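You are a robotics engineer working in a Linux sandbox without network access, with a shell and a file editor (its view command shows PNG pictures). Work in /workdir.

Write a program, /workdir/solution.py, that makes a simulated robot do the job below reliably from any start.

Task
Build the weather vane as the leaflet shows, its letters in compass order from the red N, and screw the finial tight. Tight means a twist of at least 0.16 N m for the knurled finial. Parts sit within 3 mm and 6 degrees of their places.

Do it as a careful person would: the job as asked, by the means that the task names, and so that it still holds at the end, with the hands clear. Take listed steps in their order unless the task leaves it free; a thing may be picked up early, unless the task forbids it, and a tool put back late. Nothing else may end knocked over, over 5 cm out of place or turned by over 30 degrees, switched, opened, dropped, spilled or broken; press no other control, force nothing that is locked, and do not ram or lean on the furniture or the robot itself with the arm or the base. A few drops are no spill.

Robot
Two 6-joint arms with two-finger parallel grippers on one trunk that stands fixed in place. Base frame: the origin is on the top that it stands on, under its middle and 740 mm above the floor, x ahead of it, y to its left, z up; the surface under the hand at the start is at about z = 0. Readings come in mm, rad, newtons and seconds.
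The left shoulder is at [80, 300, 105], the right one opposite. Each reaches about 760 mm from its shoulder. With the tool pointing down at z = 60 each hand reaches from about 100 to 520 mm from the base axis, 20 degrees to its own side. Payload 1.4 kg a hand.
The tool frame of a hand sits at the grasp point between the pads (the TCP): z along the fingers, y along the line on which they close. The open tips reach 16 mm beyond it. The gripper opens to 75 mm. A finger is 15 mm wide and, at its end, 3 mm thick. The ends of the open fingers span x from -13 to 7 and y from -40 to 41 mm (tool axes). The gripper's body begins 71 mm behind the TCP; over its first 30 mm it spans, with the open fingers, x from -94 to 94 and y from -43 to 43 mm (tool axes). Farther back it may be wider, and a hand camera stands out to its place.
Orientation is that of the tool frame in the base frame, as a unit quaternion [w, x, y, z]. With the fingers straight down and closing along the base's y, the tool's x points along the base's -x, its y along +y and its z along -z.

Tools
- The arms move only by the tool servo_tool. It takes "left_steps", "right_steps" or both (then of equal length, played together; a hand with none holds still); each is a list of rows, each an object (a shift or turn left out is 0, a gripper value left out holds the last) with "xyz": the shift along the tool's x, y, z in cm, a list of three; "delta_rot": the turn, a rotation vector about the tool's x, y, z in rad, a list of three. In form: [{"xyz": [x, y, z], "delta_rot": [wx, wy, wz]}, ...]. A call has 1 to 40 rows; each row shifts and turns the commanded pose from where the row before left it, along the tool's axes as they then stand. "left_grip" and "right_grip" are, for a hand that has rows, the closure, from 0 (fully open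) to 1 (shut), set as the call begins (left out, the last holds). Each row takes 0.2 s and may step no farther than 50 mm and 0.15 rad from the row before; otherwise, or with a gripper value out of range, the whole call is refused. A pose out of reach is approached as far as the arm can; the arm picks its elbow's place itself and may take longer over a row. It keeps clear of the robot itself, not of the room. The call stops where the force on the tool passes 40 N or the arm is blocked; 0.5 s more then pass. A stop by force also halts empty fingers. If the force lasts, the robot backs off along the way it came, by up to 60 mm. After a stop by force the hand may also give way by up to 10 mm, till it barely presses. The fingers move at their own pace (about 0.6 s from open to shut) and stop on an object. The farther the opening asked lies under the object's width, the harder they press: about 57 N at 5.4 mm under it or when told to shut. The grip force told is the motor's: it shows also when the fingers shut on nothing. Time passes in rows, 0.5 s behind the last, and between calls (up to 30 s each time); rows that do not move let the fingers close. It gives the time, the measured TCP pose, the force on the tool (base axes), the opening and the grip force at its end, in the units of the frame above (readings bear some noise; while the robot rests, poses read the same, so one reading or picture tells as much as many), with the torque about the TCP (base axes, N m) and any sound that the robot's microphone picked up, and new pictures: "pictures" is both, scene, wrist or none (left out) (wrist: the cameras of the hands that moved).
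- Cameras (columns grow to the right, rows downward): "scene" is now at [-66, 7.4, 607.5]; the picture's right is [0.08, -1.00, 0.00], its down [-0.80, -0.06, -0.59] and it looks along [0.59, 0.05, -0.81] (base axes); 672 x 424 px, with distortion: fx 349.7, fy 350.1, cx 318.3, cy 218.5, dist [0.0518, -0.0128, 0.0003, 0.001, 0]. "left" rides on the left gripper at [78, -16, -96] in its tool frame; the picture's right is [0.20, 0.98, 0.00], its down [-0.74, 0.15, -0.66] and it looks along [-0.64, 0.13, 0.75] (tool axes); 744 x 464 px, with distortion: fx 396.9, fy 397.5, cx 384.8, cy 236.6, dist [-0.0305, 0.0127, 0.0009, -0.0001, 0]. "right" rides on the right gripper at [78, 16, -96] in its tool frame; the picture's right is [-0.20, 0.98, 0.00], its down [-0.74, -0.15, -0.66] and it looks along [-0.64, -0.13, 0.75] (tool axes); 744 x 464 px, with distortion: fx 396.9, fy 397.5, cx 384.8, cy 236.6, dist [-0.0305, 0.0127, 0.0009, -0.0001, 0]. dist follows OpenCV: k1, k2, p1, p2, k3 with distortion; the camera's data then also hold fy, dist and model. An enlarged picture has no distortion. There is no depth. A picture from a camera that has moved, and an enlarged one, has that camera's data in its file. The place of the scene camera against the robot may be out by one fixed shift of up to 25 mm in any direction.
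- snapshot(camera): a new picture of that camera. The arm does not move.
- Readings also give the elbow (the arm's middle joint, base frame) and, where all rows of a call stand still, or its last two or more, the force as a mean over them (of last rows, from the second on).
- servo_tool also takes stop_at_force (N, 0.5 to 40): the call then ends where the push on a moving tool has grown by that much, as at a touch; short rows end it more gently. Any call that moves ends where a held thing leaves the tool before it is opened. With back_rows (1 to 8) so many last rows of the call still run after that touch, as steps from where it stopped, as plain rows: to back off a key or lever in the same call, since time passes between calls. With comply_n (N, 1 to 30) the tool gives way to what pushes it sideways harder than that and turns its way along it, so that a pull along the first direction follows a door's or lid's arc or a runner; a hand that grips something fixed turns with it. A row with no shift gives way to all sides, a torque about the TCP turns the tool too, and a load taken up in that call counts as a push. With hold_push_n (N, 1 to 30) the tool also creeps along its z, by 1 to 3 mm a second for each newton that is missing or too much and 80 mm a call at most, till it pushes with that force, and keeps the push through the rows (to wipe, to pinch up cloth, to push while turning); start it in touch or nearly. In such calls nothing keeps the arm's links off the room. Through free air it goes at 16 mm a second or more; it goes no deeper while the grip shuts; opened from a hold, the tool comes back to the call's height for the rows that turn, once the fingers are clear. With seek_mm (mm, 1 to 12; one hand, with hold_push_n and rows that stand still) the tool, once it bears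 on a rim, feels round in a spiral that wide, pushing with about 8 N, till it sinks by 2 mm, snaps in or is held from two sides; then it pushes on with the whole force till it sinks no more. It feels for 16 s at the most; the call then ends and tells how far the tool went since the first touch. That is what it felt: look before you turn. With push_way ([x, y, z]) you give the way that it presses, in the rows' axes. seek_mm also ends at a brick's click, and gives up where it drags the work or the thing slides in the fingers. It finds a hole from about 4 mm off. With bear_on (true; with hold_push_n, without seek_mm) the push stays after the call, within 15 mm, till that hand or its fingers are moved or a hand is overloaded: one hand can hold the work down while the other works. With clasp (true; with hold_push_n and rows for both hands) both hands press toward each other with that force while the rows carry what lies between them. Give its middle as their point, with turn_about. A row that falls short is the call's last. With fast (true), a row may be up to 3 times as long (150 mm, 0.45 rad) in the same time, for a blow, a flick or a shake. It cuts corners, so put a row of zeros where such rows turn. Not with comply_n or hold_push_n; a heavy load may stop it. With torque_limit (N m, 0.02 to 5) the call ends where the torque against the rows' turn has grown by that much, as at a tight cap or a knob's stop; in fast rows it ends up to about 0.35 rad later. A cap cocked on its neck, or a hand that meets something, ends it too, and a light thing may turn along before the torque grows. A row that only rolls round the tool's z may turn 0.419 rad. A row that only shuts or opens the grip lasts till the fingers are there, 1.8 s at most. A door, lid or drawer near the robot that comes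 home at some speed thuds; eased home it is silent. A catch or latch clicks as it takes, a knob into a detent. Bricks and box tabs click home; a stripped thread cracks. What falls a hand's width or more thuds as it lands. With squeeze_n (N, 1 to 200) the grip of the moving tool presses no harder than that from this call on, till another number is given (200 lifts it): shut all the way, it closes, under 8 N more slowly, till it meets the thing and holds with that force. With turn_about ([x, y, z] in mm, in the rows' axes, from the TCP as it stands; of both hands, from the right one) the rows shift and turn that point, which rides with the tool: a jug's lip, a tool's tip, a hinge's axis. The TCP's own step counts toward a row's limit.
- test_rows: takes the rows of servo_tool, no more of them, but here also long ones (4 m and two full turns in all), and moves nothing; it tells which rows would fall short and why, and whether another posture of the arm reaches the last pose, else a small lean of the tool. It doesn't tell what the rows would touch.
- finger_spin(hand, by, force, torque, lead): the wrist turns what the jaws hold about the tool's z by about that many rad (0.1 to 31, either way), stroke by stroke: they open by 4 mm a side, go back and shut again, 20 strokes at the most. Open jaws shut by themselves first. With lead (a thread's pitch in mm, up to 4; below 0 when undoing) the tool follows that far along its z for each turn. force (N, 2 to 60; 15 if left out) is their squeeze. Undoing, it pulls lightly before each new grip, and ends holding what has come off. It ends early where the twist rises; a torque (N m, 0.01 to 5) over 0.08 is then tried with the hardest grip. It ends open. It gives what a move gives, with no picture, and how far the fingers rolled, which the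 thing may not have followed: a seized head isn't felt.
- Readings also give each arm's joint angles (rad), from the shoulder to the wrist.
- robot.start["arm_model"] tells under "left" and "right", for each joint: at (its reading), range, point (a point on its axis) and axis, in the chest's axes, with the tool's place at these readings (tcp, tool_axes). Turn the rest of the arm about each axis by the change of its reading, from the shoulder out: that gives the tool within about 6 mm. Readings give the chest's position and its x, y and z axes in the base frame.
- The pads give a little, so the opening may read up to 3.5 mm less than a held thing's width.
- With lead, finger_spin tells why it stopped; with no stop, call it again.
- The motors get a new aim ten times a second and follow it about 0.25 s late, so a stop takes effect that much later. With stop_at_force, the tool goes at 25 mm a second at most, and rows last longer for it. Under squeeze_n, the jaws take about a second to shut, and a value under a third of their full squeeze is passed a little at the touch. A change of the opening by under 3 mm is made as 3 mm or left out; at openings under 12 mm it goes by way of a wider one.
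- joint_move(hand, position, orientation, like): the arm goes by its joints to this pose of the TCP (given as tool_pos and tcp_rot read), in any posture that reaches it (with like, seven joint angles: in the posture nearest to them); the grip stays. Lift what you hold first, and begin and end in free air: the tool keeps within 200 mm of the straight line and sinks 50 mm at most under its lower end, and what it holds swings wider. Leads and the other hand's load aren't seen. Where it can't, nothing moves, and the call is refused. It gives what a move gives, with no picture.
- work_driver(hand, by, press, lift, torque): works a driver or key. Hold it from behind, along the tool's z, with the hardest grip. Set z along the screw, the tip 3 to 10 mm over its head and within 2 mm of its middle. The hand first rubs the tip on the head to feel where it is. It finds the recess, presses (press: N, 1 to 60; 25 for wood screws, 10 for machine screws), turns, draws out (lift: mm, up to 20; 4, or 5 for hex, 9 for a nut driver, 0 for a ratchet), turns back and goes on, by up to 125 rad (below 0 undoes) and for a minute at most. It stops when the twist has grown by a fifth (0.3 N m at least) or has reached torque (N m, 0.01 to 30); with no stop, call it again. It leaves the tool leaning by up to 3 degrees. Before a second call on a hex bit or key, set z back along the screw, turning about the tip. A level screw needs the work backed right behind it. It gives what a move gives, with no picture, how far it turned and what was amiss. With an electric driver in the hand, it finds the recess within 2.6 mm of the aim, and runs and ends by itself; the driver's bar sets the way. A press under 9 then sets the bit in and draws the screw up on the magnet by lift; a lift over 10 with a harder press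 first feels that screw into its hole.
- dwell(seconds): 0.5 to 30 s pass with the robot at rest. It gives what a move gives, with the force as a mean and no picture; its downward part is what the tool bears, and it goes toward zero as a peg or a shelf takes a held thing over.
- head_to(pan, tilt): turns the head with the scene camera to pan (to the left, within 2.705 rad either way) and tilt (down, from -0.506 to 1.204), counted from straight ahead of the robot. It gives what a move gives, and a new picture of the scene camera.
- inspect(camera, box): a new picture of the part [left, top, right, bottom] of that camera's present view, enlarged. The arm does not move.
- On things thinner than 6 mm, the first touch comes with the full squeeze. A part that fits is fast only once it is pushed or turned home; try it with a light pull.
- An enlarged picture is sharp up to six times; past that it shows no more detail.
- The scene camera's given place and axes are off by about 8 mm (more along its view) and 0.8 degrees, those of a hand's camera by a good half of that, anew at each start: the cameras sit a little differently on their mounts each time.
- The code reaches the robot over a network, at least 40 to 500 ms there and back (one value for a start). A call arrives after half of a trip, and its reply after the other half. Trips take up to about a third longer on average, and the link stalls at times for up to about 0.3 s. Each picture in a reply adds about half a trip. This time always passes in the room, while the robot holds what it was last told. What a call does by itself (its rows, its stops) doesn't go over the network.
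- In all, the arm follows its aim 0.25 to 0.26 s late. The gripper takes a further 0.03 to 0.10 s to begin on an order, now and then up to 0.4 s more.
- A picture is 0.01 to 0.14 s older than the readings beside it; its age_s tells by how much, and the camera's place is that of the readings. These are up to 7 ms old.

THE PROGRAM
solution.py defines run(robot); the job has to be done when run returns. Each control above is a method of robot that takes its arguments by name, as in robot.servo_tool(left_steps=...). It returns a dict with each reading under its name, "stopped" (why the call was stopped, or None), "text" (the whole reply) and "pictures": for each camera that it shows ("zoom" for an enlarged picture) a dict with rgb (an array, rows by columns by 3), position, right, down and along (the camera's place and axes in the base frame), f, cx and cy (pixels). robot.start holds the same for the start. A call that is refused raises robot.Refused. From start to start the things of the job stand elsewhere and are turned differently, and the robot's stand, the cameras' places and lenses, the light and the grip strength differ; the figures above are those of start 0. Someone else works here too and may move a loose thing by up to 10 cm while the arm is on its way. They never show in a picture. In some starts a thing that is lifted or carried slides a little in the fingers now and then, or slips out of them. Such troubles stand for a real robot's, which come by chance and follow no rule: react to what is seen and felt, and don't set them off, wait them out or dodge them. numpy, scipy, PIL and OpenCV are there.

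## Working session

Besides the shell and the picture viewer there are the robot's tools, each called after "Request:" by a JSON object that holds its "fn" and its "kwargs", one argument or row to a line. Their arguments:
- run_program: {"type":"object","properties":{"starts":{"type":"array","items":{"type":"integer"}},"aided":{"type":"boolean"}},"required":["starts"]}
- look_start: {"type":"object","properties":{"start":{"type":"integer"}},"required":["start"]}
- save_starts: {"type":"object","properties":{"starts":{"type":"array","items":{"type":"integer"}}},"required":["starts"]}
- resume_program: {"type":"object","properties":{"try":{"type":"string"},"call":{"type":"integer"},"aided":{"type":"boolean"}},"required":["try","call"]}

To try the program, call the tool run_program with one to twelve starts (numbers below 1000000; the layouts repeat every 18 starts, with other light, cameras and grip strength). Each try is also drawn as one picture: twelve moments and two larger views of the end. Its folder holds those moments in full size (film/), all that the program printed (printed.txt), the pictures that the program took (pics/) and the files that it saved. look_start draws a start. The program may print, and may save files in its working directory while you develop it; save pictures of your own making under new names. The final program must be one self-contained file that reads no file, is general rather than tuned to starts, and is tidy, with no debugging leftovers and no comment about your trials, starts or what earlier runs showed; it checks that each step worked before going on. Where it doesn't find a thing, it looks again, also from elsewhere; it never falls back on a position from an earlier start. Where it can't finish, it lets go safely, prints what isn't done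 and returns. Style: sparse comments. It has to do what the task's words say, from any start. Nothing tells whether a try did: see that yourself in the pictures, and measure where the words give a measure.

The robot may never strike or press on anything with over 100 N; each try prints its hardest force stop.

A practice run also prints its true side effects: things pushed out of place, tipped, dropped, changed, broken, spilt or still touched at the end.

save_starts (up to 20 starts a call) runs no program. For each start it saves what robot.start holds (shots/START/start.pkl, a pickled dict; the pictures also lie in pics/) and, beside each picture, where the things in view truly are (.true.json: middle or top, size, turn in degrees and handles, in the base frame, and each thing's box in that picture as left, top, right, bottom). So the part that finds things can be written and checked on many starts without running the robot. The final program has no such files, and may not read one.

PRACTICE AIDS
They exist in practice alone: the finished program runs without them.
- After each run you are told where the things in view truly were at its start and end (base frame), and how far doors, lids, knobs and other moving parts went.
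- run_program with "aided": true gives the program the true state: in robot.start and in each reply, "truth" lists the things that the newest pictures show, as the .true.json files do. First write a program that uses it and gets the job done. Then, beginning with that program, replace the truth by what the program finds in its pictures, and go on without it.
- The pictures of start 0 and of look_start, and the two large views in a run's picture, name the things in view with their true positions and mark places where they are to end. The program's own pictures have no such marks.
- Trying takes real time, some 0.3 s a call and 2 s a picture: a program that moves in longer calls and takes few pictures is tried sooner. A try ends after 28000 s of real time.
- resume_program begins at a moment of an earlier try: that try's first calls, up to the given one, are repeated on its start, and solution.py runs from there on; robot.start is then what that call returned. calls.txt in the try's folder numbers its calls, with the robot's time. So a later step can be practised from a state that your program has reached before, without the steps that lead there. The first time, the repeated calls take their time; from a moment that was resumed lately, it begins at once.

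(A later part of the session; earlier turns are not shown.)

```bash
cd /workdir && cat src/l_build.py && cat src/j_look.py
```

```text
# ---------------------------------------------------------------- the job

EASY, FAIR, POOR, PATIENCE = 7.0, 15.0, 36.0, 8


class Builder(Worker):
    def __init__(self, rig, bench):
        super().__init__(rig, bench)
        self.tight, self.searched, self.round = False, False, 0

    def due(self):
        """The host of the next parts by the leaflet, and their kinds."""
        bench = self.bench
        stack = bench.on(bench.foot)
        for hub in stack:
            riders = [t.kind for t in bench.on(hub)]
            if len(riders) < WAYS.get(hub.kind, 0):
                return hub, [CUP] if hub.kind is HUB3 else [kind for kind in LETTERS if kind not in riders]
        return bench.foot, list(STACK[len(stack):len(stack) + 1])

    def sites(self, kind, host):
        """Where a part of a kind may go on a host; on the foot, that is with any turn about the mast."""
        if host is self.bench.foot:
            seat = self.bench.seat_of(kind)
            entry, way = (MAST_TOP - seat[2, 3], 'screw' if kind is FINIAL else 'slide') if kind in STACK else (PEG, 'peg')
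            return [Site(host, S @ seat, entry, way) for S in turns(24)]
        angles = np.arange(WAYS[host.kind]) * host.kind.period
        for rider in self.bench.on(host):
            at = heading(rider.T[:3, 3])
            if kind is CUP:
                angles = angles[abs(wrap(angles - at)) > 0.5]
            else:
                angles = angles[abs(wrap(angles - at + (LETTERS.index(kind) - LETTERS.index(rider.kind)) * PI / 2)) < 0.5]
        return [Site(host, pose(R=rz(a)) @ SOCKET, PEG, 'peg') for a in angles]

    def overhang(self, kind):
        """What will stand out from the vane by the time that a part of a kind is taken."""
        level = self.bench.seat_of(kind)[2, 3]
        return self.bench.swept([k for k in (CUP, *LETTERS) if self.bench.seat_of(k)[2, 3] <= level and kind not in LETTERS], True)

    def onward_cost(self, part, without=(), early=False):
        """What it would cost to fit a part from where it lies, with its hub turned to suit."""
        bench, kind = self.bench, part.kind
        free = [t for t in bench.fitted() if kind not in STACK and any(s.kind is (HUB3 if kind is CUP else HUB4) for s in t.chain())]
        options = pick_options(bench, part, without, self.overhang(kind) if early else ())
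        return plan_transfer(bench, part, options, self.sites(kind, bench.foot), [*free, *without]).cost

    def next_cost(self, part):
        return min(self.onward_cost(part), 15 + pick_cost(pick_options(self.bench, part)))

    def risk(self, part):
        """What it will cost to pick a part up once the vane has grown."""
        return pick_cost(pick_options(self.bench, part, extra=self.overhang(part.kind)))

    def clearing(self, kinds):
        """The move, if any is needed, that takes a later part from where the growing vane would shut it in."""
        bench = self.bench
        for part in [t for t in bench.on(None) if t.kind in PARTS and t.kind not in kinds and t.clearings < 2]:
            later = self.risk(part)
            options = pick_options(bench, part) if later > 5.5 else []
            if pick_cost(options) + 1.5 < later:
                plan = plan_put_down(bench, part, options, lambda: self.onward_cost(part, early=True), self.round)
                if plan.cost < np.inf:
                    return plan
        return None

    def choose(self, parts, host):
        """The best next move: straight to the vane, after a turn of the hub, by way of the table, clearing a neighbour, or a shove."""
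        bench = self.bench
        options = {part: pick_options(bench, part) for part in parts}
        best = cheaper(plan_transfer(bench, part, options[part], self.sites(part.kind, host)) for part in parts)
        if best.cost > EASY and host is not bench.foot:
            plans = [plan for part in parts for plan in plan_with_turn(bench, part, options[part], self.sites(part.kind, host))]
            for plan in sorted(plans, key=lambda plan: plan.cost)[:8]:
                if plan.cost >= best.cost or not plan.turn:
                    break
                plan.sweep = self.choose_sweep(host, plan.turn)
                plan.cost += max(0.0, plan.sweep.cost - 8) / 2
                best = cheaper([best, plan])
        for part in parts:
            if best.cost > FAIR:
                plan = plan_put_down(bench, part, options[part], lambda: self.onward_cost(part) + 3, self.round)
                best = cheaper([best, plan])
        for part in parts:
            near = [t for t in bench.on(None) if t.kind in PARTS and t.clearings < 3 and t not in parts and norm(t.middle() - part.middle()) < t.solid.radius + 110]
            for other in near if best.cost > FAIR else []:
                cost = self.onward_cost(part, [other])
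                if cost + 5 < best.cost:
                    best = cheaper([best, plan_put_down(bench, other, pick_options(bench, other), lambda: cost + 3 + self.risk(other), self.round)])
        for part in parts:
            if part.shoves < 7 and (best.cost == np.inf or best.cost > POOR and pick_cost(options[part]) > POOR / 2):
                best = cheaper([best, plan_shove(bench, part, lambda: 10 + self.next_cost(part))])
        return best

    def choose_sweep(self, hub, turn):
        """Leads a hub through as much of a turn as a hand does well at once."""
        plans = [plan_sweep(self.bench, hub, turn / parts) for parts in (1, 1.5, 2, 3, 4.5) if parts == 1 or abs(turn / parts) > 0.3]
        return min(plans, key=lambda plan: plan.cost + 5 * abs(turn / (plan.turn or 1e-6)))

    def begin(self):
        """Calibrates the hands' cameras, parks the arms and surveys the table."""
        for hand, arm in self.arms.items():
            arm.follow([vec(arm.q[0], -0.35, 1.7, 1.25, 0, 0)], 200)
            arm.sync(arm.order)
            arm.follow([vec(-0.3 * SIDE[hand], -0.2, 1.9, 1.3, 0, 0)], 200, learn=0.7)
            self.calibrate_camera(arm)
            arm.follow([vec(SIDE[hand], -0.3, 1.5, 1.3, 0, 0), PARK[hand]], 220, learn=0.7)
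        self.rig.turn_head(0.0, 0.9)
        self.bench.survey()
        for arm in self.arms.values():
            self.calibrate_arm(arm)

    def deliver(self, arm, host, kinds, wish=None):
        """Takes a held part to the vane if it is due and can get there, and else to the table."""
        bench, part = self.bench, arm.held
        if bench.on(host) and host is not bench.foot:
            self.find_hub(host, [self.arms[OTHER[arm.hand]]])
        options = [(arm, inv(part.T)[None], vec(arm.width), vec(0), np.eye(4)[None])]
        if wish and wish.site.way == 'lay':
            plan = plan_transfer(bench, part, options, [wish.site])
        else:
            plan = plan_transfer(bench, part, options, self.sites(part.kind, host)) if part.kind in kinds else Plan()
        if plan.cost > max(FAIR, wish.cost + 5 if wish else 0):
            plan = cheaper([plan, plan_put_down(bench, part, options, lambda: 8 + min(40, self.onward_cost(part, early=True)), self.round)])
        for tilt in (0.3, 0.7, 1.1, 1.5):
            if plan.cost == np.inf:
                plan = plan_put_down(bench, part, options, lambda: 0.0, self.round, tilt)
        if plan.cost == np.inf:
            raise Trouble(f'there is no place for the {part.kind.name}')
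        note('DELIVER', plan.site.way, plan.cost, plan.height)  #dbg
        if plan.site.way == 'lay':
            self.lay(plan)
        else:
            self.place(plan, self.post_watcher(plan))

    def advance(self):
        """Makes the next move; gives False when there is none left."""
        bench = self.bench
        host, kinds = self.due()
        for arm in self.arms.values():
            if arm.held:
                self.deliver(arm, host, kinds if arm.fumbles < 2 else [])
                return True
        if not kinds:
            return self.finish()
        for part in bench.on(None):
            if part.kind in PARTS and not part.checked:
                self.examine(part)
                return True
        parts = [t for t in bench.on(None) if t.kind in kinds]
        if bench.missing(PARTS) and not (parts and self.searched):
            self.searched = True
            self.look_around()
            if not any(t.kind in kinds for t in bench.on(None)):
                raise Trouble(f'the {kinds[0].name} is not found')
            return True
        plan = host is not bench.foot and self.clearing(kinds) or self.choose(parts, host)
        if plan.cost == np.inf:
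            parts[0].checked = False
            raise Trouble(f'no hand gets at the {parts[0].kind.name}')
        note('PLAN', plan.part.kind.name, plan.arm.hand, *((plan.site.way, plan.cost, plan.width, plan.height, plan.turn / DEG) if plan.shove is None else ('SHOVE', plan.cost, plan.shove, plan.rest[:3, 3])))  #dbg
        if plan.shove is not None:
            plan.part.shoves += 1
            self.shove(plan)
        elif plan.turn:
            self.sweep(host, plan.sweep)
        else:
            plan.part.clearings += plan.part.kind not in kinds
            if plan.site.way != 'lay':
                self.post_watcher(plan)
            self.pick(plan)
            self.deliver(plan.arm, host, kinds, plan)
        return True

    def finish(self):
        """Screws the finial tight and looks the vane over; gives True if something is left to do."""
        bench = self.bench
        if not self.tight:
            self.screw(bench.on(bench.foot)[-1])
            self.tight = True
        for arm in self.arms.values():
            self.park(arm)
        for hub in bench.on(bench.foot):
            for rider in bench.on(hub):
                rider.checked = False
        bench.review()
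        return bool(self.due()[1])

    def get_clear(self, arm):
        """Lets go of nothing but air, and draws a hand back from whatever it is near."""
        if arm.held and arm.shut_past(arm.width):
            self.bench.things.remove(arm.held)
            arm.held = None
        if not arm.held and arm.opening < arm.width + PLAY:
            arm.grip(arm.width + 2 * PLAY)
        if self.bench.obstacles(arm).of_arm(arm, arm.q[None], arm.opening, arm.load())[0] < 12:
            if arm.held:
                over_mast = arm.held.kind in STACK and norm((arm.held.world() - self.bench.foot.T)[:2, 3]) < 30
                arm.follow(arm.line(shifted(arm.frame.T, max(25, (MAST_TOP + 15 - arm.held.world()[2, 3]) * over_mast) * EZ)), 50)
            else:
                self.back_off(arm)

    def recover(self):
        """Gets the hands clear and looks at everything anew."""
        for step in (self.get_clear, self.park):
            for arm in self.arms.values():
                step(arm)
        self.bench.review()

    def build(self):
        """Works till the vane is complete or nothing gets better; gives what is left undone."""
        troubles, most, failed = 0, 0, None
        for self.round in range(self.round, 150):
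            learnt = {arm: arm.fixes for arm in self.arms.values()}
            try:
                if self.bench.sight is None:
                    self.begin()
                elif failed:
                    self.recover()
                failed = None
                checkpoint(self)  #dbg
                if not self.advance():
                    return None
            except Exception as trouble:
                note('TROUBLE', trouble if isinstance(trouble, Trouble) else traceback.format_exc())  #dbg
                failed, troubles = str(trouble), troubles + 1
                arm, q = self.rig.aim
                arm.mishaps.append(fk(arm, q))
                for arm in self.arms.values():
                    arm.fumbles += 1
                    if learnt[arm]:
                        arm.calibrate(learnt[arm])
            count = len(self.bench.fitted())
            most, troubles = max(most, count), troubles * (count <= most)
            if troubles > PATIENCE:
                break
        return failed or 'the moves ran out'

    def give_up(self):
        """Lays down what is held and parks the arms."""
        for arm in self.arms.values():
            for step in (self.get_clear, lambda arm: arm.held and self.deliver(arm, self.bench.foot, []), self.park):
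                try:
                    step(arm)
                except Exception as trouble:
                    print(f'The {arm.hand} hand is not clear: {trouble}')


def run(robot):
    robot = Counted(robot)  #dbg
    rig = Rig(robot)
    builder = Builder(rig, Bench(rig))
    why = builder.build()
    if why:
        builder.give_up()
        undone = Counter(PARTS) - Counter(t.kind for t in builder.bench.fitted())
        print(f'Stopped: {why}.')
        print('Not fitted:', ', '.join(kind.name for kind in undone.elements()) or 'nothing', '- the finial is', 'tight.' if builder.tight else 'not tight.')
    else:
        print('The weather vane is built and its finial is tight.')
    note('END', why, rig.reply['time_s'])  #dbg


# ---------------------------------------------------------------- moving about and looking

NEW_POSE, NEAR_POSE, AT_REST = (6, 6, 6, 3, 3, 3), (2, 2, 2, 0.8, 0.8, 0.8), (1.4, 1.4, 1.4, 0.5, 0.5, 0.5)


def camera_turns(view, things, span):
    """Some turns of a camera, the likeliest first, that bring the outlines of things onto edges."""
    outlines = [Outline(view, t, things, int(t.solid.radius), False) for t in things]
    if sum(len(o.P) for o in outlines) < 20:
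        return []
    u, normal, weight = (np.concatenate([getattr(o, name) for o in outlines]) for name in ('u', 'normal', 'weight'))
    rays = np.c_[u - view.centre, np.full(len(u), view.f)]
    sectors = np.round(heading(normal) / (PI / 8)).astype(int) % 8
    maps = view.edge_maps(4)
    swings = np.linspace(-span, span, 2 * int(span / 0.01) + 1)
    turns = np.stack(grid(swings, swings, swings[::2]), 1)
    scores = []
    for R in np.array_split(Rot.from_rotvec(turns).as_matrix(), len(swings)):
        x, y = np.clip((view.pixels(rays @ R) + 0.5) / 4, 0, view.size // 4 - 1).astype(int).T
        scores.append(weight @ maps[sectors[:, None], y, x])
    scores, found = np.concatenate(scores) * (1 - 0.1 * (turns ** 2).sum(1) / span ** 2), []
    for _ in range(6):
        found.append(turns[scores.argmax()])
        scores[np.linalg.norm(turns - found[-1], axis=1) < 2 * DEG] = 0
    return found


def rocked(kind, angles):
    """Turns of a part about its own axes, by some degrees either way, that leave most of its edges near their places."""
    return [turning(rot(axis * angle * DEG), kind.solid.P.mean(0)) for angle in angles for axis in (EY, -EY, EX, -EX, EZ, -EZ)]


class Observer:
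    def __init__(self, rig, bench):
        self.rig, self.bench, self.arms = rig, bench, rig.arms

    def travel(self, arm, goal, opening=None, clear=True):
        """Takes an arm to a posture; the other arm is parked first if it is in the way."""
        bench, width, load = self.bench, opening or arm.opening, arm.load()
        self.rig.aim = arm, goal
        shared, alone = (bench.obstacles(arm, alone=a).of_arm(arm, goal[None], width, load)[0] for a in (False, True))
        if alone < -2 or arm.margin(goal) < 0.01:
            raise Trouble(f'the {arm.hand} arm has no room where it has to go')
        path = find_path(arm, goal, bench.obstacles(arm), width, load) if shared >= min(alone, 15) else None
        if path is None and clear:
            self.park(self.arms[OTHER[arm.hand]], False)
            return self.travel(arm, goal, opening, False)
        if path is None:
            raise Trouble(f'the {arm.hand} arm finds no free way')
        arm.follow(path[1:], 170, learn=0.5, **arm.jaws(opening))

    def arrive(self, arm, T, away, opening=None):
        """Takes a hand to T and locates it. Where that is narrow, it first stops short, along the vector away, and locates it there."""
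        Q = ik(arm, shifted(T, np.arange(4)[:, None] * 20 * away))
        room = self.bench.obstacles(arm, alone=True).of_arm(arm, Q, opening or arm.opening, arm.load())
        k = np.argmax(np.minimum(room, 16) - np.arange(4) - 50 * (arm.margin(Q) < 0.05))
        self.rig.aim = arm, Q[0]
        if room[0] < -2 or arm.margin(Q[0]) < 0.01:
            raise Trouble(f'the {arm.hand} arm has no room where it has to go')
        self.travel(arm, Q[k], opening)
        if k:
            self.locate(arm)
            arm.come(T, -20 * k * away, 60)
        return self.locate(arm)

    def park(self, arm, clear=True):
        if norm(arm.q - PARK[arm.hand]) > 0.15:
            self.travel(arm, PARK[arm.hand], clear=clear)

    def calibrate_camera(self, arm):
        """Finds where a hand's camera sits against its fingers."""
        pairs = []
        for opening in (25, OPEN):
            arm.grip(opening)
            tips = [(x, y * (opening / 2 + 8), z) for x in (-25, 7) for y in (-1, 1) for z in (-20, 16)]
            view = self.rig.look(arm.hand, apply(arm.frame.T, tips), 10)
            view.blockers = []
            pairs += [(view, Frame(finger.T, arm.frame, solid=finger.solid)) for finger in arm.fingers]
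        fit = Fit([], [], search=10, pairs=pairs, loose={arm.mount: (4, 4, 4, 0.4, 0.4, 0.4)})
        note('mount', arm.hand, fit.support(), arm.mount.T[:3, 3])  #dbg

    def calibrate_arm(self, arm):
        """Learns an arm's reading error from postures high over the large things."""
        large = [t for t in self.bench.things if t.kind.colour in ('green', 'wood')]
        for thing in sorted(large, key=lambda t: -SIDE[arm.hand] * t.T[1, 3]):
            Q, _, cost = self.posts(arm, thing.T[:3, 3], (380, 440, 500), (36, 46, 56))
            if np.isfinite(cost.min()):
                self.travel(arm, Q[cost.argmin()])
                view, seen = self.locate(arm)
                if seen and thing.kind is CUP_RACK:
                    self.check_rack(arm, view, thing, seen)
        self.park(arm)

    def check_rack(self, arm, view, rack, seen):
        """Finds which way round the cup rack stands."""
        start, found = rack.T, []
        for turn in (0, PI):
            rack.T = start @ pose(R=rz(turn))
            fit = Fit([view, self.bench.sight.view], list({rack, *seen}), 0, WIDE_REACHES, 300, others=self.bench.things, loose={rack: FLAT, arm.frame: NEW_POSE})
            found.append((fit.support(rack), rack.T, arm.frame.T))
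            fit.undo()
        note('rack', [f[0] for f in found])  #dbg
        _, rack.T, arm.frame.T = max(found, key=lambda f: f[0])
        arm.learn()

    def locate(self, arm):
        """Finds a hand's true pose from the known things that its camera sees; gives the view and those things."""
        view = self.rig.enlarge(arm.hand, vec(0, 0), self.rig.size(arm.hand))
        dump(self, [arm], [view], [], {}, 0, ())  #dbg
        return view, self.locate_in(arm, view)

    def locate_in(self, arm, view):
        eye, start = view.frame.world(), arm.frame.T
        near = [t for t in self.bench.things if t.kind is not LEAFLET and all(t is not a.held for a in self.arms.values())
                and view.inside(view.project(t.balls()[:, :3])).mean() > 0.05 and norm(t.middle() - eye[:3, 3]) < 700]
        best = 0, start, []
        for turn in camera_turns(view, near, (5 if arm.fixes else 10) * DEG):
            arm.frame.T = turning(rot(eye[:3, :3] @ turn), eye[:3, 3]) @ start
            arm.frame.expect(start, NEW_POSE if arm.fixes else 2 * vec(*NEW_POSE))
            fit = Fit([view], near, search=18, reaches=(9, 7, 5, 3.5, 2.5, 1.8), most=110, others=[arm.held] * bool(arm.held))
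            sure = [t for t in near if fit.support(t) > 0.5]
            bounds = (9, 3.5 * DEG) if len(sure) < 2 else (12 + len(sure), (3.5 + 0.4 * len(sure)) * DEG)
            likely = any(max(np.divide(apart(T, arm.frame.T), bounds)) < 1 for T in (start, fk(arm, arm.read + arm.bias)))
            if (likely or len(sure) > 1 and not arm.fixes) and arm.plausible() and sum(map(fit.seen, sure)) > 150 and fit.crosswise(*sure) > 18:
                best = max(best, (fit.support(), arm.frame.T, sure), key=lambda b: b[0])
            if best[0] > 0.65:
                break
        note('locate', arm.hand, best[0], len(near), len(best[2]), vec(*apart(start, best[1])) / (1, DEG))  #dbg
        arm.frame.T = best[1] if best[0] > 0.5 else start
        show('locate', [view], near)  #dbg
        if best[0] > 0.5:
            arm.learn()
        arm.update()
        return best[2] if best[0] > 0.5 else []

    def views_of(self, arms, P, spare):
        return [self.rig.look(camera, P, spare) for camera in ['scene'] + [arm.hand for arm in arms]]

    def measure(self, arms, views, bodies, loose, search=3.0, context=()):
        """Fits bodies and hands to views from the scene camera and the cameras of some arms, the working one first."""
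        dump(self, arms, views, bodies, loose, search, context)  #dbg
        pairs = list(context) + [(view, body) for view in views for body in bodies]
        pairs += [(view, finger) for view in views for finger in arms[0].fingers if view.frame is not arms[0].mount]
        others = [t for t in self.bench.things if t not in bodies]
        loose = {**{arm.frame: AT_REST for arm in arms}, arms[0].frame: NEAR_POSE, **loose}
        fit = Fit([], bodies, search, (3.5, 2.5, 1.6, 1.0, 0.7) if search > 4 else (2.0, 1.3, 0.9, 0.7), 240, pairs, others, loose)
        note('measure', [(b.kind.name[:6], [f'{fit.support(b, view=v):.2f}/{fit.seen(b, view=v):.0f}' for v in views]) for b in bodies],  #dbg
             [np.r_[f.T[:3, 3] - T[:3, 3], apart(f.T, T)[1] / DEG] for f, T in fit.before.items()])  #dbg
        show('measure', views, bodies + arms[0].fingers)  #dbg
        return fit

    def posts(self, arm, target, distances, rises):
        """Postures, the present one first, from which a hand's camera would face a point; the camera's poses; their costs."""
        distance, azimuth, rise = grid(distances, np.arange(-2.2, 2.21, 0.2) + heading(target - BASE[arm.hand]), vec(*rises) * DEG)
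        R = tool_rot(azimuth, 62 * DEG - rise)
        sight = (rz(azimuth) @ ry(rise))[..., 0]
        Q = ik(arm, pose(target - sight * distance[:, None] - R @ arm.mount.T[:3, 3], R))
        Q = np.vstack([arm.q, Q[arm.margin(Q) > 0.17]])
        eyes = fk(arm, Q) @ arm.mount.T
        ray = target - eyes[:, :3, 3]
        fit = (unit(ray) * (fk(arm, Q)[:, :3, :3] @ ry(-28 * DEG) @ EZ)).sum(1) > 0.992
        obstacles = self.bench.obstacles(arm, alone=True, extra=self.bench.swept([CUP, FISH, *LETTERS]))
        fit[fit] = obstacles.of_arm(arm, Q[fit], OPEN) > 24
        cost = np.linalg.norm(ray, axis=1) / 250 + 2 * (unit(ray) @ unit(target - self.rig.scene.world()[:3, 3])) ** 2
        return Q, eyes[:, :3, 3], np.where(fit, cost + arm.shyness(fk(arm, Q)), np.inf)

    def hidden_share(self, eyes, P, blockers):
        """For each eye, the share of some points that is hidden by solids at their poses."""
        shares = np.zeros(len(eyes))
        for k, eye in enumerate(eyes):
            shares[k] = np.any([solid.hides(apply(inv(T), eye), apply(inv(T), P), grow=1) for solid, T in blockers] + [0 * P[:, 0]], 0).mean()
        return shares

    def look_out(self, P, distances, part=None):
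        """Takes a free hand to where its camera sees some points well; gives the arm and its view of the table."""
        options, target = [], P.mean(0)
        blockers = [(t.solid, t.world()) for t in self.bench.things if t is not part and norm(t.middle() - target) < t.solid.radius + 120]
        for arm in [a for a in self.arms.values() if a.held is None]:
            Q, eyes, cost = self.posts(arm, target, distances, (30, 42, 54, 66))
            live = np.argsort(cost)[:min(50, np.isfinite(cost).sum())]
            cost[live] += 5 * self.hidden_share(eyes[live], P, blockers)
            if part and part.kind is FISH:
                cost[live] += 4 - 4 * abs(unit(eyes[live] - target) @ part.T[:3, 1])
            options += [(cost[k], arm, Q[k]) for k in live]
        if not options:
            return None, None
        _, arm, q = min(options, key=lambda o: o[0])
        self.travel(arm, q, OPEN)
        return arm, Sight(self.locate(arm)[0], self.bench.wall)

    def examine(self, part):
        """Looks at a loose part from close by and takes the pose that fits this and the scene camera's picture best."""
        bench, kind = self.bench, part.kind
        part.checked, seen = True, Thing(kind, part.T)
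        arm, close = self.look_out(apply(part.T, core_of(kind)[::3]), (180, 220, 270, 330), part)
        if arm is None:
            return
        others = [t for t in bench.things if t is not part and (t.parent or norm(t.middle() - part.middle()) < t.solid.radius + 160)]
        sights, starts = [close, bench.sight][:2 - part.disturbed], [part.T]
        frees = [sight.free(kind.colour, others, BASES) for sight in sights]
        for sight, free in zip(sights, frees):
            around = free & sight.mask(np.r_[part.middle(), kind.solid.radius / 2 + 20][None])
            for seed in sight.seeds(around, 8.0, 1):
                starts += [t.T for leaning in (False, True) for _, t in sight.best(kind, seed, free, others, leaning)[:3]]

        def rated(T):
            thing = Thing(kind, T)
            fit = Fit([s.view for s in sights], [thing], 14, WIDE_REACHES[1:], 200, others=others, loose={thing: (10, 10, 8, 10, 10, 10), arm.frame: AT_REST})
            ratings = []
            for sight, free, outline in zip(sights, frees, fit.outlines):
                thing.quality = sight.quality(outline, others)
                ratings.append(sight.rate(thing, free, others))
            result = np.average(ratings, weights=(2, 1)[:len(sights)]), thing.T, arm.frame.T
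            fit.undo()
            return result

        found = [rated(T) for T in starts]
        for _ in range(2):
            rating, T, _ = max(found, key=lambda f: f[0])
            found += [rated(T @ S) for S in rocked(kind, (13, 28))] if 0.25 < rating < 0.62 else []
        part.quality, T, arm.frame.T = max(found, key=lambda f: f[0])
        note('examine', kind.name, [f[0] for f in found], vec(*apart(part.T, T)) / (1, DEG), T[:3, 3], T[2, :3])  #dbg
        part.T = T
        show('examine', [s.view for s in sights], [part])  #dbg
        if part.quality < 0.4:
            bench.things.remove(part)
            bench.ghosts = bench.ghosts[-2:] + [seen]
            raise Trouble(f'the {kind.name} is not where it was seen')
        arm.learn()
        if kind is FISH:
            self.right_way_up(arm, part)

    def right_way_up(self, arm, fish):
        """The fish's eye is above its middle line."""
        view = self.rig.look(arm.hand, apply(fish.T, [(x, 0, z) for x in (-70, -20) for z in (-5, 31)]), 6)
        flipped = fish.T @ pose((0, 0, 26), rx(PI))
        patch = np.stack(grid(np.arange(-8, 8.1, 0.5), [0], np.arange(-5, 5.1, 0.5)), 1) + (-36, 0, 13)
        u = view.project(apply(fish.T, patch)).astype(np.float32)
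        light = cv2.remap(view.smooth[..., 0], u[:, :1], u[:, 1:], cv2.INTER_LINEAR)[:, 0]
        dark = light < 0.6 * np.median(light)
        note('eye', dark.sum(), patch[dark].mean(0) if dark.any() else '')  #dbg
        show('eye', [view], [fish])  #dbg
        if dark.sum() > 6 and patch[dark, 2].mean() < 12:
            fish.T = flipped

    def look_around(self):
        """Searches the table with the hands' cameras till all parts are known."""
        bench = self.bench
        behind = bench.sight.view.on_level(bench.sight.view.project(apply(bench.foot.T, (0, 0, 100))), 0)
        for spot in [behind, bench.foot.T[:3, 3]] + [vec(x, y, 0) for x in (480, 230) for y in (0, 260, -260, 450, -450)]:
            if not bench.missing(PARTS):
                return
            arm, sight = self.look_out(spot + ring(50, 5, 8), (280, 340, 400))
            if arm:
                known = list(bench.things)
                bench.hunt(sight)
                for thing in bench.things:
                    thing.disturbed |= thing not in known
                show('around', [sight.view], bench.things)  #dbg
```

```bash
cd /workdir && cat src/k_work.py
```

```text
# ---------------------------------------------------------------- taking and fitting one part

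IN_HAND, STANDING, LYING = (1.5, 0.6, 1.5, 2, 3, 2), (2, 2, 0.6, 0.5, 0.5, 4), (2.5, 2.5, 1.5, 4, 4, 4)
LIGHT_GRIP, FIRM_GRIP, TWISTS, PITCH = 15.0, 36.0, (0.25, 0.29, 0.32, 0.32), 1.25
SQUEEZE, DRAW = 30.0, 28.0
WAYS_OUT = (BACK, 0, 0), (BACK, 0, 12), (BACK / 2, 0, 0), (24, 16, 0), (24, -16, 0), (BACK / 2, 0, 25), (0, 0, 30)


def swung(part, degrees):
    """The pose of a held part after a turn between the finger tips."""
    return turning(rot(degrees * DEG), vec(-2, 0, 10)) @ part.T


class Worker(Observer):
    def find_hub(self, hub, arms):
        """Finds how a hub is turned, which may be any way; gives the views."""
        views = self.views_of(arms, apply(hub.world(), np.vstack([ring(100, z, 8) for z in (0, 65)])), 12)
        self.bench.find_turn(hub, views, PI if self.bench.on(hub) else hub.kind.period / 2)
        return views

    def find_part(self, arm, part, context=None):
        """Measures a hand against a part that it is about to take; a context comes with a hand that has only just arrived."""
        bench, new = self.bench, context is not None
        hub = [t for t in part.chain() if t.kind in WAYS and t.parent]
        if hub and new:
            views = self.find_hub(hub[0], [arm])
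        else:
            P = np.vstack([t.balls()[:, :3] for t in [part] + hub] + [apply(arm.frame.T, [(0, 0, 10)])])
            views = self.views_of([arm], P, 22 if new else 11)
        bodies, loose = bench.mounted(part, True) if part.parent else ([part], {part: STANDING if part.T[2, 2] > 0.9999 else LYING})
        tries = [(part.T, search, {**loose, arm.frame: NEW_POSE if search > 3 else NEAR_POSE}) for search in (3.0, 9.0, 20.0)[new:]]
        if new and loose[part] is LYING:
            tries += [(part.T @ S, 9.0, tries[0][2]) for S in rocked(part.kind, [12])]
        fit = self.best_fit([arm], views, bodies, tries, 0.72 if new else 0.6, context or ())
        doubts = [fit.seen(part, *hub, view=view) > 70 and fit.support(part, *hub, view=view) < least for view, least in zip(views, (0.3, 0.44))]
        if fit.support(part, *hub) < 0.42 or any(doubts):
            fit.undo()
            part.checked = bool(hub)
            raise Trouble(f'the {part.kind.name} is not where it was')
        arm.learn()
        bench.reseat()

    def approach(self, plan, play=PLAY):
        """Brings the open fingers round a part."""
        arm, part, opening = plan.arm, plan.part, plan.width + 2 * play

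        def tool(back):
            return backed(part.world() @ plan.symmetry @ plan.grasp, back)

        whole, seen = self.arrive(arm, tool(BACK), -tool(0)[:3, 2], opening)
        context = [(whole, t) for t in seen if t is not part and t.parent is None]
        for attempt in itertools.count():
            self.find_part(arm, part, None if attempt else context)
            miss = (inv(tool(14)) @ arm.frame.T)[:3, 3]
            if attempt and norm(miss[:2]) < 0.9 + 0.4 * attempt + (play - PLAY) / 3:
                break
            if attempt == 6:
                part.checked = part.parent is not None
                raise Trouble(f'the hand does not line up with the {part.kind.name}')
            Q = ik(arm, np.array([tool(14), tool(0)]))
            if self.bench.obstacles(arm, [part]).of_arm(arm, Q, opening).min() < -2 or arm.margin(Q).min() < 0.02:
                raise Trouble(f'the {part.kind.name} lies otherwise than was thought')
            arm.come(tool(14), tool(0)[:3, 2] * 16)
        note('pick miss', miss)  #dbg
        arm.follow(arm.line(tool(0)), 40)

    def pick(self, plan):
        arm, part = plan.arm, plan.part
        self.approach(plan)
        off = (inv(part.world() @ plan.symmetry @ plan.grasp) @ arm.frame.T)[:3, 3]
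        arm.grip(0, SQUEEZE)
        note('width', arm.opening, off)  #dbg
        part.checked = False
        if arm.shut_past(plan.width) or arm.opening > plan.width + 3:
            arm.grip(plan.width + 2 * PLAY)
            raise Trouble(f'the fingers missed the {part.kind.name}')
        lifted = shifted(arm.frame.T, LIFT * EZ)
        sockets = [(t, seat) for t in self.bench.things for seat in RACK_SEATS
                   if t.kind is LETTER_RACK and norm(apply(t.T, seat) - part.T[:3, 3]) < 12]
        arm.take(part, inv(plan.grasp @ pose(off * (1, 0, 1))), plan.width)
        if sockets:
            self.draw(arm, *sockets[0])
        arm.follow(arm.line(lifted), 45)
        self.find_in_hand([arm])

    def draw(self, arm, rack, seat):
        """Rocks a peg out of its socket; where it binds, the light rack comes along and is set down again."""
        part, flat, t = arm.held, rack.T, np.linspace(0, 1, 61)[:, None]
        home, tool = part.world(), arm.frame.T
        level = pose(home[:3, 3], rz(heading(home[:3, 0])))
        far_end = vec(0, -math.copysign(125, seat[1]), 0)
        hanging = flat @ turning(rx(math.asin(DRAW / (seat - far_end)[1])), far_end)
        for rocking in (3, 4.5, 6):
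            swings = Rot.from_rotvec(rocking * DEG * np.sin(2 * PI * t * (5, 3, 2)) * (1, 1, 0.5)).as_matrix()
            arm.follow(ik(arm, level @ pose(DRAW * t * EZ + vec(0, 0, -9) - swings @ vec(0, 0, -9), swings) @ inv(part.T)), 70)
            views = self.views_of([arm], apply(flat, seat + np.vstack([ring(60, z, 8) for z in (-32, 30)])), 5)
            fit = self.best_fit([arm], views, [rack], [(T, 9.0, {rack: (4, 4, 3, 2, 2, 3)}) for T in (flat, hanging)], 1.0)
            risen = apply(rack.T, seat)[2] - seat[2]
            note('drawn', rocking, risen, fit.support(rack), (rack.T - flat)[:3, 3])  #dbg
            fit.undo()
            if risen < 8:
                return
            arm.follow(arm.line(tool), 40)
        self.let_go(arm, None, home)
        raise Trouble(f'the {part.kind.name} sticks in its rack')

    def best_fit(self, arms, views, bodies, tries, enough, context=()):
        """Fits bodies till each view agrees well enough; a try is a pose of the first, a search and what may move."""
        part, start, found = bodies[0], bodies[0].T, []
        for part.T, search, loose in tries:
            fit = self.measure(arms, views, bodies, loose, search, context)
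            least = min([o.support() for o in fit.outlines if o.body in bodies and o.weight.sum() > max(20, 0.15 * fit.seen(o.body))], default=0)
            worth = fit.support() + fit.support(part) + least + 0.6 * fit.contrast(*bodies) - 0.02 * min(len(found), 3)
            found.append((worth, fit, {frame: frame.T for frame in fit.before}))
            fit.before[part] = start
            fit.undo()
            if least > enough:
                break
        _, fit, poses = max(found, key=lambda f: f[0])
        for frame, T in poses.items():
            frame.T = T
        return fit

    def find_in_hand(self, arms):
        """Measures how a part sits in the fingers, also if it has slid or swung in them."""
        arm, part = arms[0], arms[0].held
        views = self.views_of(arms, part.balls()[:, :3], 22)
        swings = [EY * a for a in (0, 12, -12, 25, -25, 40, -40, 60, -60)]
        swings += [part.T[:3, 0] * a for a in (15, -15, 35, -35, 60, -60) if arm.width < 7]
        fit = self.best_fit(arms, views, [part], [(swung(part, swing), 10.0, {part: (3, 1, 3, 4, 6, 4)}) for swing in swings], 0.58)
        if fit.support(part) < 0.42:
            fit.undo()
            raise Trouble(f'the {part.kind.name} is not seen in the fingers')
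        arm.learn()
        for watcher in arms[1:]:
            watcher.update()

    def watch_post(self, plan, arm):
        """A posture in which the idle arm is out of the way and its camera sees the place where a part engages."""
        worker, site, mouth = plan.arm, plan.site, plan.site.mouth()
        pick, hover = plan.part.world() @ plan.symmetry @ plan.grasp, site.goal(site.entry) @ plan.grasp
        poses = [pick, shifted(pick, 90 * EZ), shifted(hover, 40 * EZ), site.goal(plan.height) @ plan.grasp]
        poses += [turning(rz(-a), mouth) @ hover for a in np.linspace(0, plan.turn or FIRST_STROKE, 5) if site.way == 'screw']
        work = ik(worker, np.array(poses))
        work = np.vstack([work, np.linspace(work[1], work[2], 6)])
        Q, eyes, cost = self.posts(arm, mouth, (190, 230, 280, 340, 400, 470), (-4, 8, 20, 32, 45))
        centres, radii = arm_balls(arm, Q)
        room = ball_gaps(centres, radii, worker.balls(work)).min(1)
        lines = np.vstack([beads(P, self.rig.scene.world()[:3, 3], 22) for P in (mouth, pick[:3, 3])])
        cost += np.where(room > 30, 30 * np.exp(-abs(room) / 25), np.inf) + 3 * (ball_gaps(centres, radii, lines).min(1) < 0)
        cost += 2 * (unit(mouth - eyes) @ unit(mouth - (hover @ worker.mount.T)[:3, 3])) ** 2
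        cost[0] -= 1.0
        blockers = [(BODIES[worker.hand], hover)] + [(f, hover @ pose(s * plan.width / 2 * EY)) for s, f in FINGERS.items()]
        blockers += [(t.solid, t.world()) for t in self.bench.things if t.parent and t is not plan.part and site.way == 'peg' and t is not site.host]
        live = np.argsort(cost)[:min(60, np.isfinite(cost).sum())]
        cost[live] += 8 * self.hidden_share(eyes[live], mouth + np.vstack([ring(6, z, 4) for z in (-6, 1, 8, 16)]), blockers)
        note('post', arm.hand, len(live), cost[live].min() if len(live) else '')  #dbg
        return Q[live[cost[live].argmin()]] if len(live) else None

    def post_watcher(self, plan):
        """Sends the idle arm to watch, if it can; gives the arms whose cameras see the site."""
        arm = self.arms[OTHER[plan.arm.hand]]
        q = None if arm.held else self.watch_post(plan, arm)
        if q is None:
            self.park(arm)
            return [plan.arm]
        if norm(q - arm.q) > 1e-6:
            self.travel(arm, q)
            self.locate(arm)
            views = self.views_of([arm], plan.site.mouth() + np.vstack([ring(25, z, 4) for z in (-80, 20)]), 15)
            bodies, loose = self.site_bodies(plan.site, views)
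            fit = self.best_fit([arm], views, bodies, [(bodies[0].T, search, {**loose, arm.frame: NEW_POSE}) for search in (7.0, 16.0, 28.0)], 0.7)
            if fit.support(view=views[1]) < 0.6 or not arm.plausible():
                fit.undo()
            arm.learn()
        return [plan.arm, arm]

    def site_bodies(self, site, views=None):
        """The things that mark a site, and how far a fit may move them; with views, a hub's turn is looked for anew."""
        if views and site.way == 'peg':
            self.bench.find_turn(site.host, views, 0.5)
        bodies, loose = self.bench.mounted(site.host)
        return bodies + [t for t in self.bench.on(self.bench.foot)[-3:] if t.kind in ROUND], loose

    def gauge(self, plan, arms, search=3.0, new=False):
        """Measures a held part against its site: how far its leading end is from the seat, and how it is turned."""
        part, site = plan.part, plan.site
        tip = vec(0, 0, -PEG * (site.way == 'peg'))
        if new:
            self.bench.plant()
        views = self.views_of(arms, apply(part.world(), tip) + np.vstack([ring(20, z, 4) for z in (-30, 45)]), 8 + search)
        bodies, loose = self.site_bodies(site, new and views)
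        loose[part] = IN_HAND
        wide = {**loose, **{arm.frame: NEW_POSE if new or arm is arms[0] else NEAR_POSE for arm in arms}}
        tries = [(part.T, search, {**loose, arms[0].frame: NEW_POSE if new else NEAR_POSE}), (part.T, 8.0, wide), (part.T, 16.0, wide)]
        tries += [(swung(part, 5 * axis), 10.0, wide) for axis in (EY, -EY, EX, -EX, EZ, -EZ) if new]
        fit = self.best_fit(arms, views, [part] + bodies, tries, 0.68)
        if len(arms) > 1 and fit.seen(part, view=views[2]) > 30 and fit.support(part, view=views[2]) + fit.contrast(part, view=views[2]) < 0.85:
            fit.undo()
            self.best_fit(arms[:1], views[:2], [part] + bodies, tries[:1], 0.68)
            Fit(views[2:], [part] + bodies + arms[0].fingers, 50, WIDE_REACHES, 150, loose={arms[1].frame: 2 * vec(*NEW_POSE)})
            fit = self.best_fit(arms, views, [part] + bodies, [(part.T, search, wide) for search in (5.0, 10.0)], 0.68)
        if fit.support(part) < 0.42 or fit.support(site.host) < 0.35:
            fit.undo()
            self.bench.plant()
            self.find_in_hand(arms)
            fit = self.measure(arms, views, [part] + bodies, wide, 12.0)
            if fit.support(site.host) < 0.3:
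                fit.undo()
                raise Trouble(f'the {site.host.kind.name} is not where it was')
        if not all(watcher.plausible() for watcher in arms[1:]):
            fit.undo()
            return self.gauge(plan, arms[:1], search, new)
        for arm in arms:
            arm.learn()
        off = inv(site.goal()) @ part.world()
        note('off', apply(off, tip) - tip - site.entry * EZ, rotvec(off[:3, :3]) / DEG)  #dbg
        return apply(off, tip) - tip, rotvec(off[:3, :3])

    def engage(self, plan, arms):
        """Lines a held part up over its site and lowers it till it is seen to have entered."""
        arm, part, site = plan.arm, plan.part, plan.site

        def tool(height):
            T = site.goal(height) @ inv(part.T)
            if reach_cost(arm, [T[None]], 0.01)[0] == np.inf:
                raise Trouble(f'the {part.kind.name} sits badly in the fingers')
            return T

        self.arrive(arm, tool(site.entry + HOVER), EZ)
        depth, enough = (4.5, 2.0) if site.way == 'screw' else (7.0, 3.0)
        for attempt in range(4):
            arm.come(tool(site.entry + 13), -12 * EZ)
            for each in arms if attempt else []:
                self.locate(each)
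            self.gauge(plan, arms, 9.0, True)
            for k in range(7):
                arm.come(tool(site.entry + 4.5), -15 * EZ)
                at, turn = self.gauge(plan, arms)
                slack = 1 + 0.12 * k
                if norm(at[:2]) < 0.8 * slack and norm(turn[:2]) < 1.2 * DEG * slack and (site.way != 'peg' or abs(turn[2]) < 2.5 * DEG * slack):
                    break
            if norm(at[:2]) > 2.5:
                continue
            arm.go_on(shifted(arm.frame.T, (site.entry - depth - at[2]) * EZ))
            for shake in (1.1, 1.3, None):
                at, turn = self.gauge(plan, arms, 6.0)
                if at[2] < site.entry - enough and norm(at[:2]) < 2.0:
                    return at[2]
                if not shake or norm(at[:2]) > 3.0:
                    break
                arm.shake_to(tool(site.entry - depth), shake)
        raise Trouble(f'the {part.kind.name} does not go in')

    def let_go(self, arm, host, T):
        part, width = arm.held, arm.width
        part.T, part.parent, arm.held = T, host, None
        arm.grip(width + 2 * PLAY)
        self.back_off(arm)

    def back_off(self, arm):
        """Draws a hand out along its fingers, or aslant or upward where that is freer."""
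        T, obstacles, options = arm.frame.T, self.bench.obstacles(arm), []
        for k, (back, aside, up) in enumerate(WAYS_OUT):
            Q = arm.line(shifted(T @ pose((aside, 0, -back)), up * EZ))
            gap = obstacles.of_arm(arm, np.vstack([arm.q, Q]), arm.opening).clip(None, 6)
            dip = max(0.0, min(gap[0], 0.5) - gap.min())
            options.append((gap[1:].mean() - 3 * dip - 0.4 * k - 50 * (arm.margin(Q).min() < 0), Q))
        note('back', [o[0] for o in options])  #dbg
        arm.follow(max(options, key=lambda option: option[0])[1], 70)

    def lower(self, plan, arms, height):
        """Takes a part that has entered down in growing steps, and rocks it on where it binds."""
        arm, part, site = plan.arm, plan.part, plan.site
        step, stalls, aim = 9.0, 0, heading(site.goal()[:3, 0])
        while height > plan.height + 1:
            goal = max(plan.height - 1.2, height - step)
            if site.way == 'slide':
                site.seat = pose(site.seat[:3, 3], rz(heading(part.world()[:3, 0]) - heading(site.host.world()[:3, 0])))
            T = site.goal(goal) @ inv(part.T)
            if site.way == 'peg':
                T = turning(rz(aim - heading(site.goal()[:3, 0])), self.bench.foot.T[:3, 3]) @ T
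            if step < 9:
                arm.shake_to(T, 1.2)
            else:
                arm.follow(arm.line(T), 40)
            before = height
            *beside, height = self.gauge(plan, arms, 5.0)[0]
            if norm(beside) > 7:
                raise Trouble(f'the {part.kind.name} went down beside its place')
            if height < goal + 3.5:
                height, step = min(height, goal + 1.2), min(50, 2.2 * step)
            elif stalls < 4:
                note('STALL', height, goal)  #dbg
                step, stalls = 6.0, stalls + (height > before - 3)
            elif height > 4:
                raise Trouble(f'the {part.kind.name} binds on its way down')
            else:
                return

    def start_thread(self, plan, arms):
        """Gives the finial its first turn, and takes that back unless it is then seen to be on the mast; gives its height."""
        self.twist(plan.arm, FIRST_STROKE, 1.5)
        try:
            *beside, height = self.gauge(plan, arms, 6.0, True)[0]
            if norm(beside) > 3.5 or height > plan.site.entry - 1.2:
                raise Trouble('the finial has not taken the thread')
        except Trouble:
            self.twist(plan.arm, -FIRST_STROKE, -4.0)
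            raise
        return height

    def place(self, plan, arms):
        arm, part, site = plan.arm, plan.part, plan.site
        height = self.engage(plan, arms)
        if site.way == 'screw':
            seat = pose(self.start_thread(plan, arms) * EZ) @ site.seat
        else:
            self.lower(plan, arms, height)
            seat = site.seat @ SAG if site.way == 'peg' else site.seat
        self.let_go(arm, site.host, seat)
        part.checked = False
        self.check_seat(part, arms)

    def check_seat(self, part, arms):
        """Measures a part that was let go of on the vane; one that isn't there is forgotten."""
        views = self.views_of(arms, part.balls()[:, :3], 20)
        seat = part.T  #dbg
        if part.kind in (HUB3, HUB4, FISH):
            self.bench.find_turn(part, views, PI if part.kind is FISH else part.kind.period / 2)
        elif part.parent.kind in WAYS:
            self.bench.find_turn(part.parent, views, 0.7)
        bodies, loose = self.bench.mounted(part)
        loose[part] = (0.4, 0.4, 6, 2, 2, 4)
        fit = self.measure(arms, views, bodies, loose, 7.0)
        note('seated', part.kind.name, fit.support(part), (inv(seat) @ part.T)[:3, 3], rotvec((inv(seat) @ part.T)[:3, :3]) / DEG)  #dbg
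        if fit.support(part) < 0.4:
            raise Trouble(f'the {part.kind.name} is not seen on the vane')
        part.checked = True
        self.bench.reseat()

    def lay(self, plan):
        """Puts a held part down on the table, as it is thought to sit in the fingers if it can't be seen there."""
        arm, part, site = plan.arm, plan.part, plan.site
        self.arrive(arm, site.goal(site.entry + HOVER) @ inv(part.T), EZ)
        planned = part.T
        try:
            self.find_in_hand([arm])
        except Trouble:
            if arm.shut_past(arm.width):
                raise
        T = site.goal(0.3) @ inv(part.T)
        if apart(planned, part.T)[1] > 0.15 and self.bench.obstacles(arm).of_arm(arm, ik(arm, T[None]), arm.opening)[0] < 0 or reach_cost(arm, [T[None]], 0.01)[0] == np.inf:
            T = site.goal(0.3) @ inv(planned)
            T = shifted(T, (0.3 - apply(T @ part.T, part.solid.points)[:, 2].min()).clip(0) * EZ)
        arm.come(T, -25 * EZ)
        self.let_go(arm, None, site.seat)
        views = self.views_of([arm], part.balls()[:, :3], 20)
        part.disturbed = True
        part.checked = self.measure([arm], views, [part], {part: STANDING if part.T[2, 2] > 0.9999 else LYING}, 9.0).support(part) > 0.55
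        arm.learn()

    def shove(self, plan):
        """Slides a part over the table with the finger tips; where it has got to is looked at afterwards."""
        arm, part = plan.arm, plan.part
        self.approach(plan)
        part.T, part.checked, part.disturbed = plan.rest, False, True
        arm.follow(arm.line(shifted(arm.frame.T, plan.shove)), 40)
        self.back_off(arm)

    def twist(self, arm, turn, sink=0.0, speed=90.0):
        """Swings a hand clockwise about the mast."""
        axis, T = self.bench.foot.T[:3, 3], arm.frame.T
        steps = np.linspace(0, 1, int(abs(turn) / 0.05) + 2)[1:]
        arm.follow(ik(arm, np.array([shifted(turning(rz(-turn * t), axis) @ T, -sink * t * EZ) for t in steps])), speed)

    def sweep(self, hub, plan):
        """Turns a hub on the mast by leading it between open fingers."""
        arm, idle = plan.arm, self.arms[OTHER[plan.arm.hand]]
        if self.bench.obstacles(idle, extra=self.bench.swept([CUP, *LETTERS])).of_arm(idle, idle.q[None], idle.opening)[0] < 15:
            self.park(idle)
        self.approach(plan, LEAD_PLAY)
        slack = math.copysign(LEAD_PLAY / norm((arm.frame.T - hub.world())[:2, 3]), plan.turn)
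        start = hub.T  #dbg
        hub.T = hub.T @ pose(R=rz(plan.turn))
        self.twist(arm, -plan.turn - slack / 2, speed=55.0)
        self.back_off(arm)
        self.locate(arm)
        views = self.find_hub(hub, [arm])
        bodies, loose = self.bench.mounted(hub, True)
        fit = self.measure([arm], views, bodies, {**loose, arm.frame: NEW_POSE}, 9.0)
        note('swept', plan.turn / DEG, rotvec((inv(start) @ hub.T)[:3, :3]) / DEG, fit.support(hub, *self.bench.on(hub)))  #dbg
        if fit.support(hub, *self.bench.on(hub)) < 0.42:
            fit.undo()
            raise Trouble(f'the {hub.kind.name} is not seen after its turn')
        arm.learn()
        self.bench.reseat()

    def gauge_finial(self, finial, arms):
        """Measures how far the finial stands above its seat."""
        bench = self.bench
        bench.plant()
        bodies = [finial, bench.on(bench.foot)[-3], bench.foot]
        views = self.views_of(arms, apply(finial.world(), np.vstack([ring(18, z, 4) for z in (-65, 42)])), 10)
        loose = {bench.foot: PLANTED, finial: (0.2, 0.2, 2, 0.5, 0.5, 0.1)}
        wide = {**loose, **{arm.frame: NEW_POSE for arm in arms}}
        fit = self.best_fit(arms, views, bodies, [(finial.T, 5.0, loose), (finial.T, 10.0, wide), (finial.T, 24.0, wide)], 0.55)
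        if fit.support(finial) < 0.42 or finial.T[2, 3] < SEATS[-1] - 1.5:
            fit.undo()
            finial.checked = False
            raise Trouble('the finial is not seen on the mast')
        for arm, view in zip(arms, views[1:]):
            if fit.support(finial, view=view) > 0.42 and (arm is arms[0] or arm.plausible()):
                arm.learn()
            arm.update()
        finial.T = pose(finial.T[2, 3] * EZ, rz(heading(finial.T[:3, 0])))
        note('finial', finial.T[2, 3] - SEATS[-1], bench.foot.T[:3, 3])  #dbg
        return finial.T[2, 3] - SEATS[-1]

    def screw(self, finial):
        """Turns the finial down stroke by stroke, till firm strokes at its seat stop on the twist or take it no farther."""
        plan = plan_strokes(self.bench, finial)
        if plan.cost == np.inf:
            raise Trouble('no hand can turn the finial')
        note('STROKES', plan.arm.hand, plan.cost, plan.turn / DEG, plan.start / DEG)  #dbg
        arm, turn, sink = plan.arm, plan.turn, PITCH * plan.turn / (2 * PI)
        finial.T = pose(finial.T[2, 3] * EZ, rz(plan.start))
        plan.site, arm.width = Site(self.bench.foot, pose(SEATS[-1] * EZ, rz(plan.start)), 6.0, 'screw'), plan.width

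        def arc(end, down=0.0):
            start = -heading((inv(finial.world()) @ arm.frame.T @ inv(plan.grasp))[:3, 0] @ rz(-turn / 2)) + turn / 2
            t = np.linspace(0, 1, int(abs(end - start) / 0.05) + 2)
            return ik(arm, finial.world() @ pose(-down * t[:, None] * EZ, rz(-start - (end - start) * t)) @ plan.grasp)

        arms = self.post_watcher(plan)
        self.approach(plan)
        for k in (1, 2, 3):
            arm.follow(arc(turn * k / 3), 90, learn=0.5)
            height = self.gauge_finial(finial, arms)
        low, idle, checks, stop = height, 0, 0, ''
        while idle < 12 and checks < len(TWISTS):
            arm.follow(arc(0), 210)
            height = self.gauge_finial(finial, arms)
            low, idle = (height, 0) if height < low - 0.25 else (low, idle)
            if height < 1.2 or height < 2.2 and (idle > 3 or 'torque' in stop):
                stop = self.stroke(arm, arc, min(turn, 0.6) if checks else turn, 0.5, FIRM_GRIP, TWISTS[checks])
                checks, idle = checks + ('torque' in stop or not stop and idle > (1 if height < 0.5 else 4)), idle + 1
                continue
            for _ in range(int(np.clip((height - 0.7) / sink, 1, 4))):
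                idle += 1
                stop = self.stroke(arm, arc, turn, sink + (1.5 if idle > 5 and height > 6 else 0.5), LIGHT_GRIP, TWISTS[0])
                if stop:
                    break
                finial.T = shifted(finial.T, -sink * EZ)
        arm.follow(arc(0), 210)
        height = self.gauge_finial(finial, arms)
        self.back_off(arm)
        if checks < len(TWISTS) or height > 1.0:
            raise Trouble(f'the finial stays {height:.1f} mm above its seat')

    def stroke(self, arm, arc, turn, down, squeeze, twist):
        """Grips the finial, swings it round and lets go; tells what, if anything, stopped the swing."""
        if apart(arm.frame.T, fk(arm, arc(0)[-1]))[1] > 0.2:
            arm.follow(arc(0), 210)
        arm.grip(0, squeeze)
        note('gripped', arm.opening, self.rig.reply[arm.hand + '_wrist_torque'], self.rig.reply[arm.hand + '_ft_force'])  #dbg
        if abs(arm.opening - arm.width + 1) > 2:
            arm.grip(arm.width + 2 * PLAY)
            raise Trouble('the fingers missed the finial')
        try:
            arm.follow(arc(turn, down), 160 if squeeze == LIGHT_GRIP else 100, torque_limit=twist)
        except Stopped as stop:
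            return str(stop)
        note('stroke', squeeze, self.rig.reply[arm.hand + '_wrist_torque'], self.rig.reply[arm.hand + '_ft_force'], (arm.order - arm.read) * 1000, self.rig.reply.get('sound'))  #dbg
        arm.grip(arm.width + 2 * PLAY)
        return ''
```

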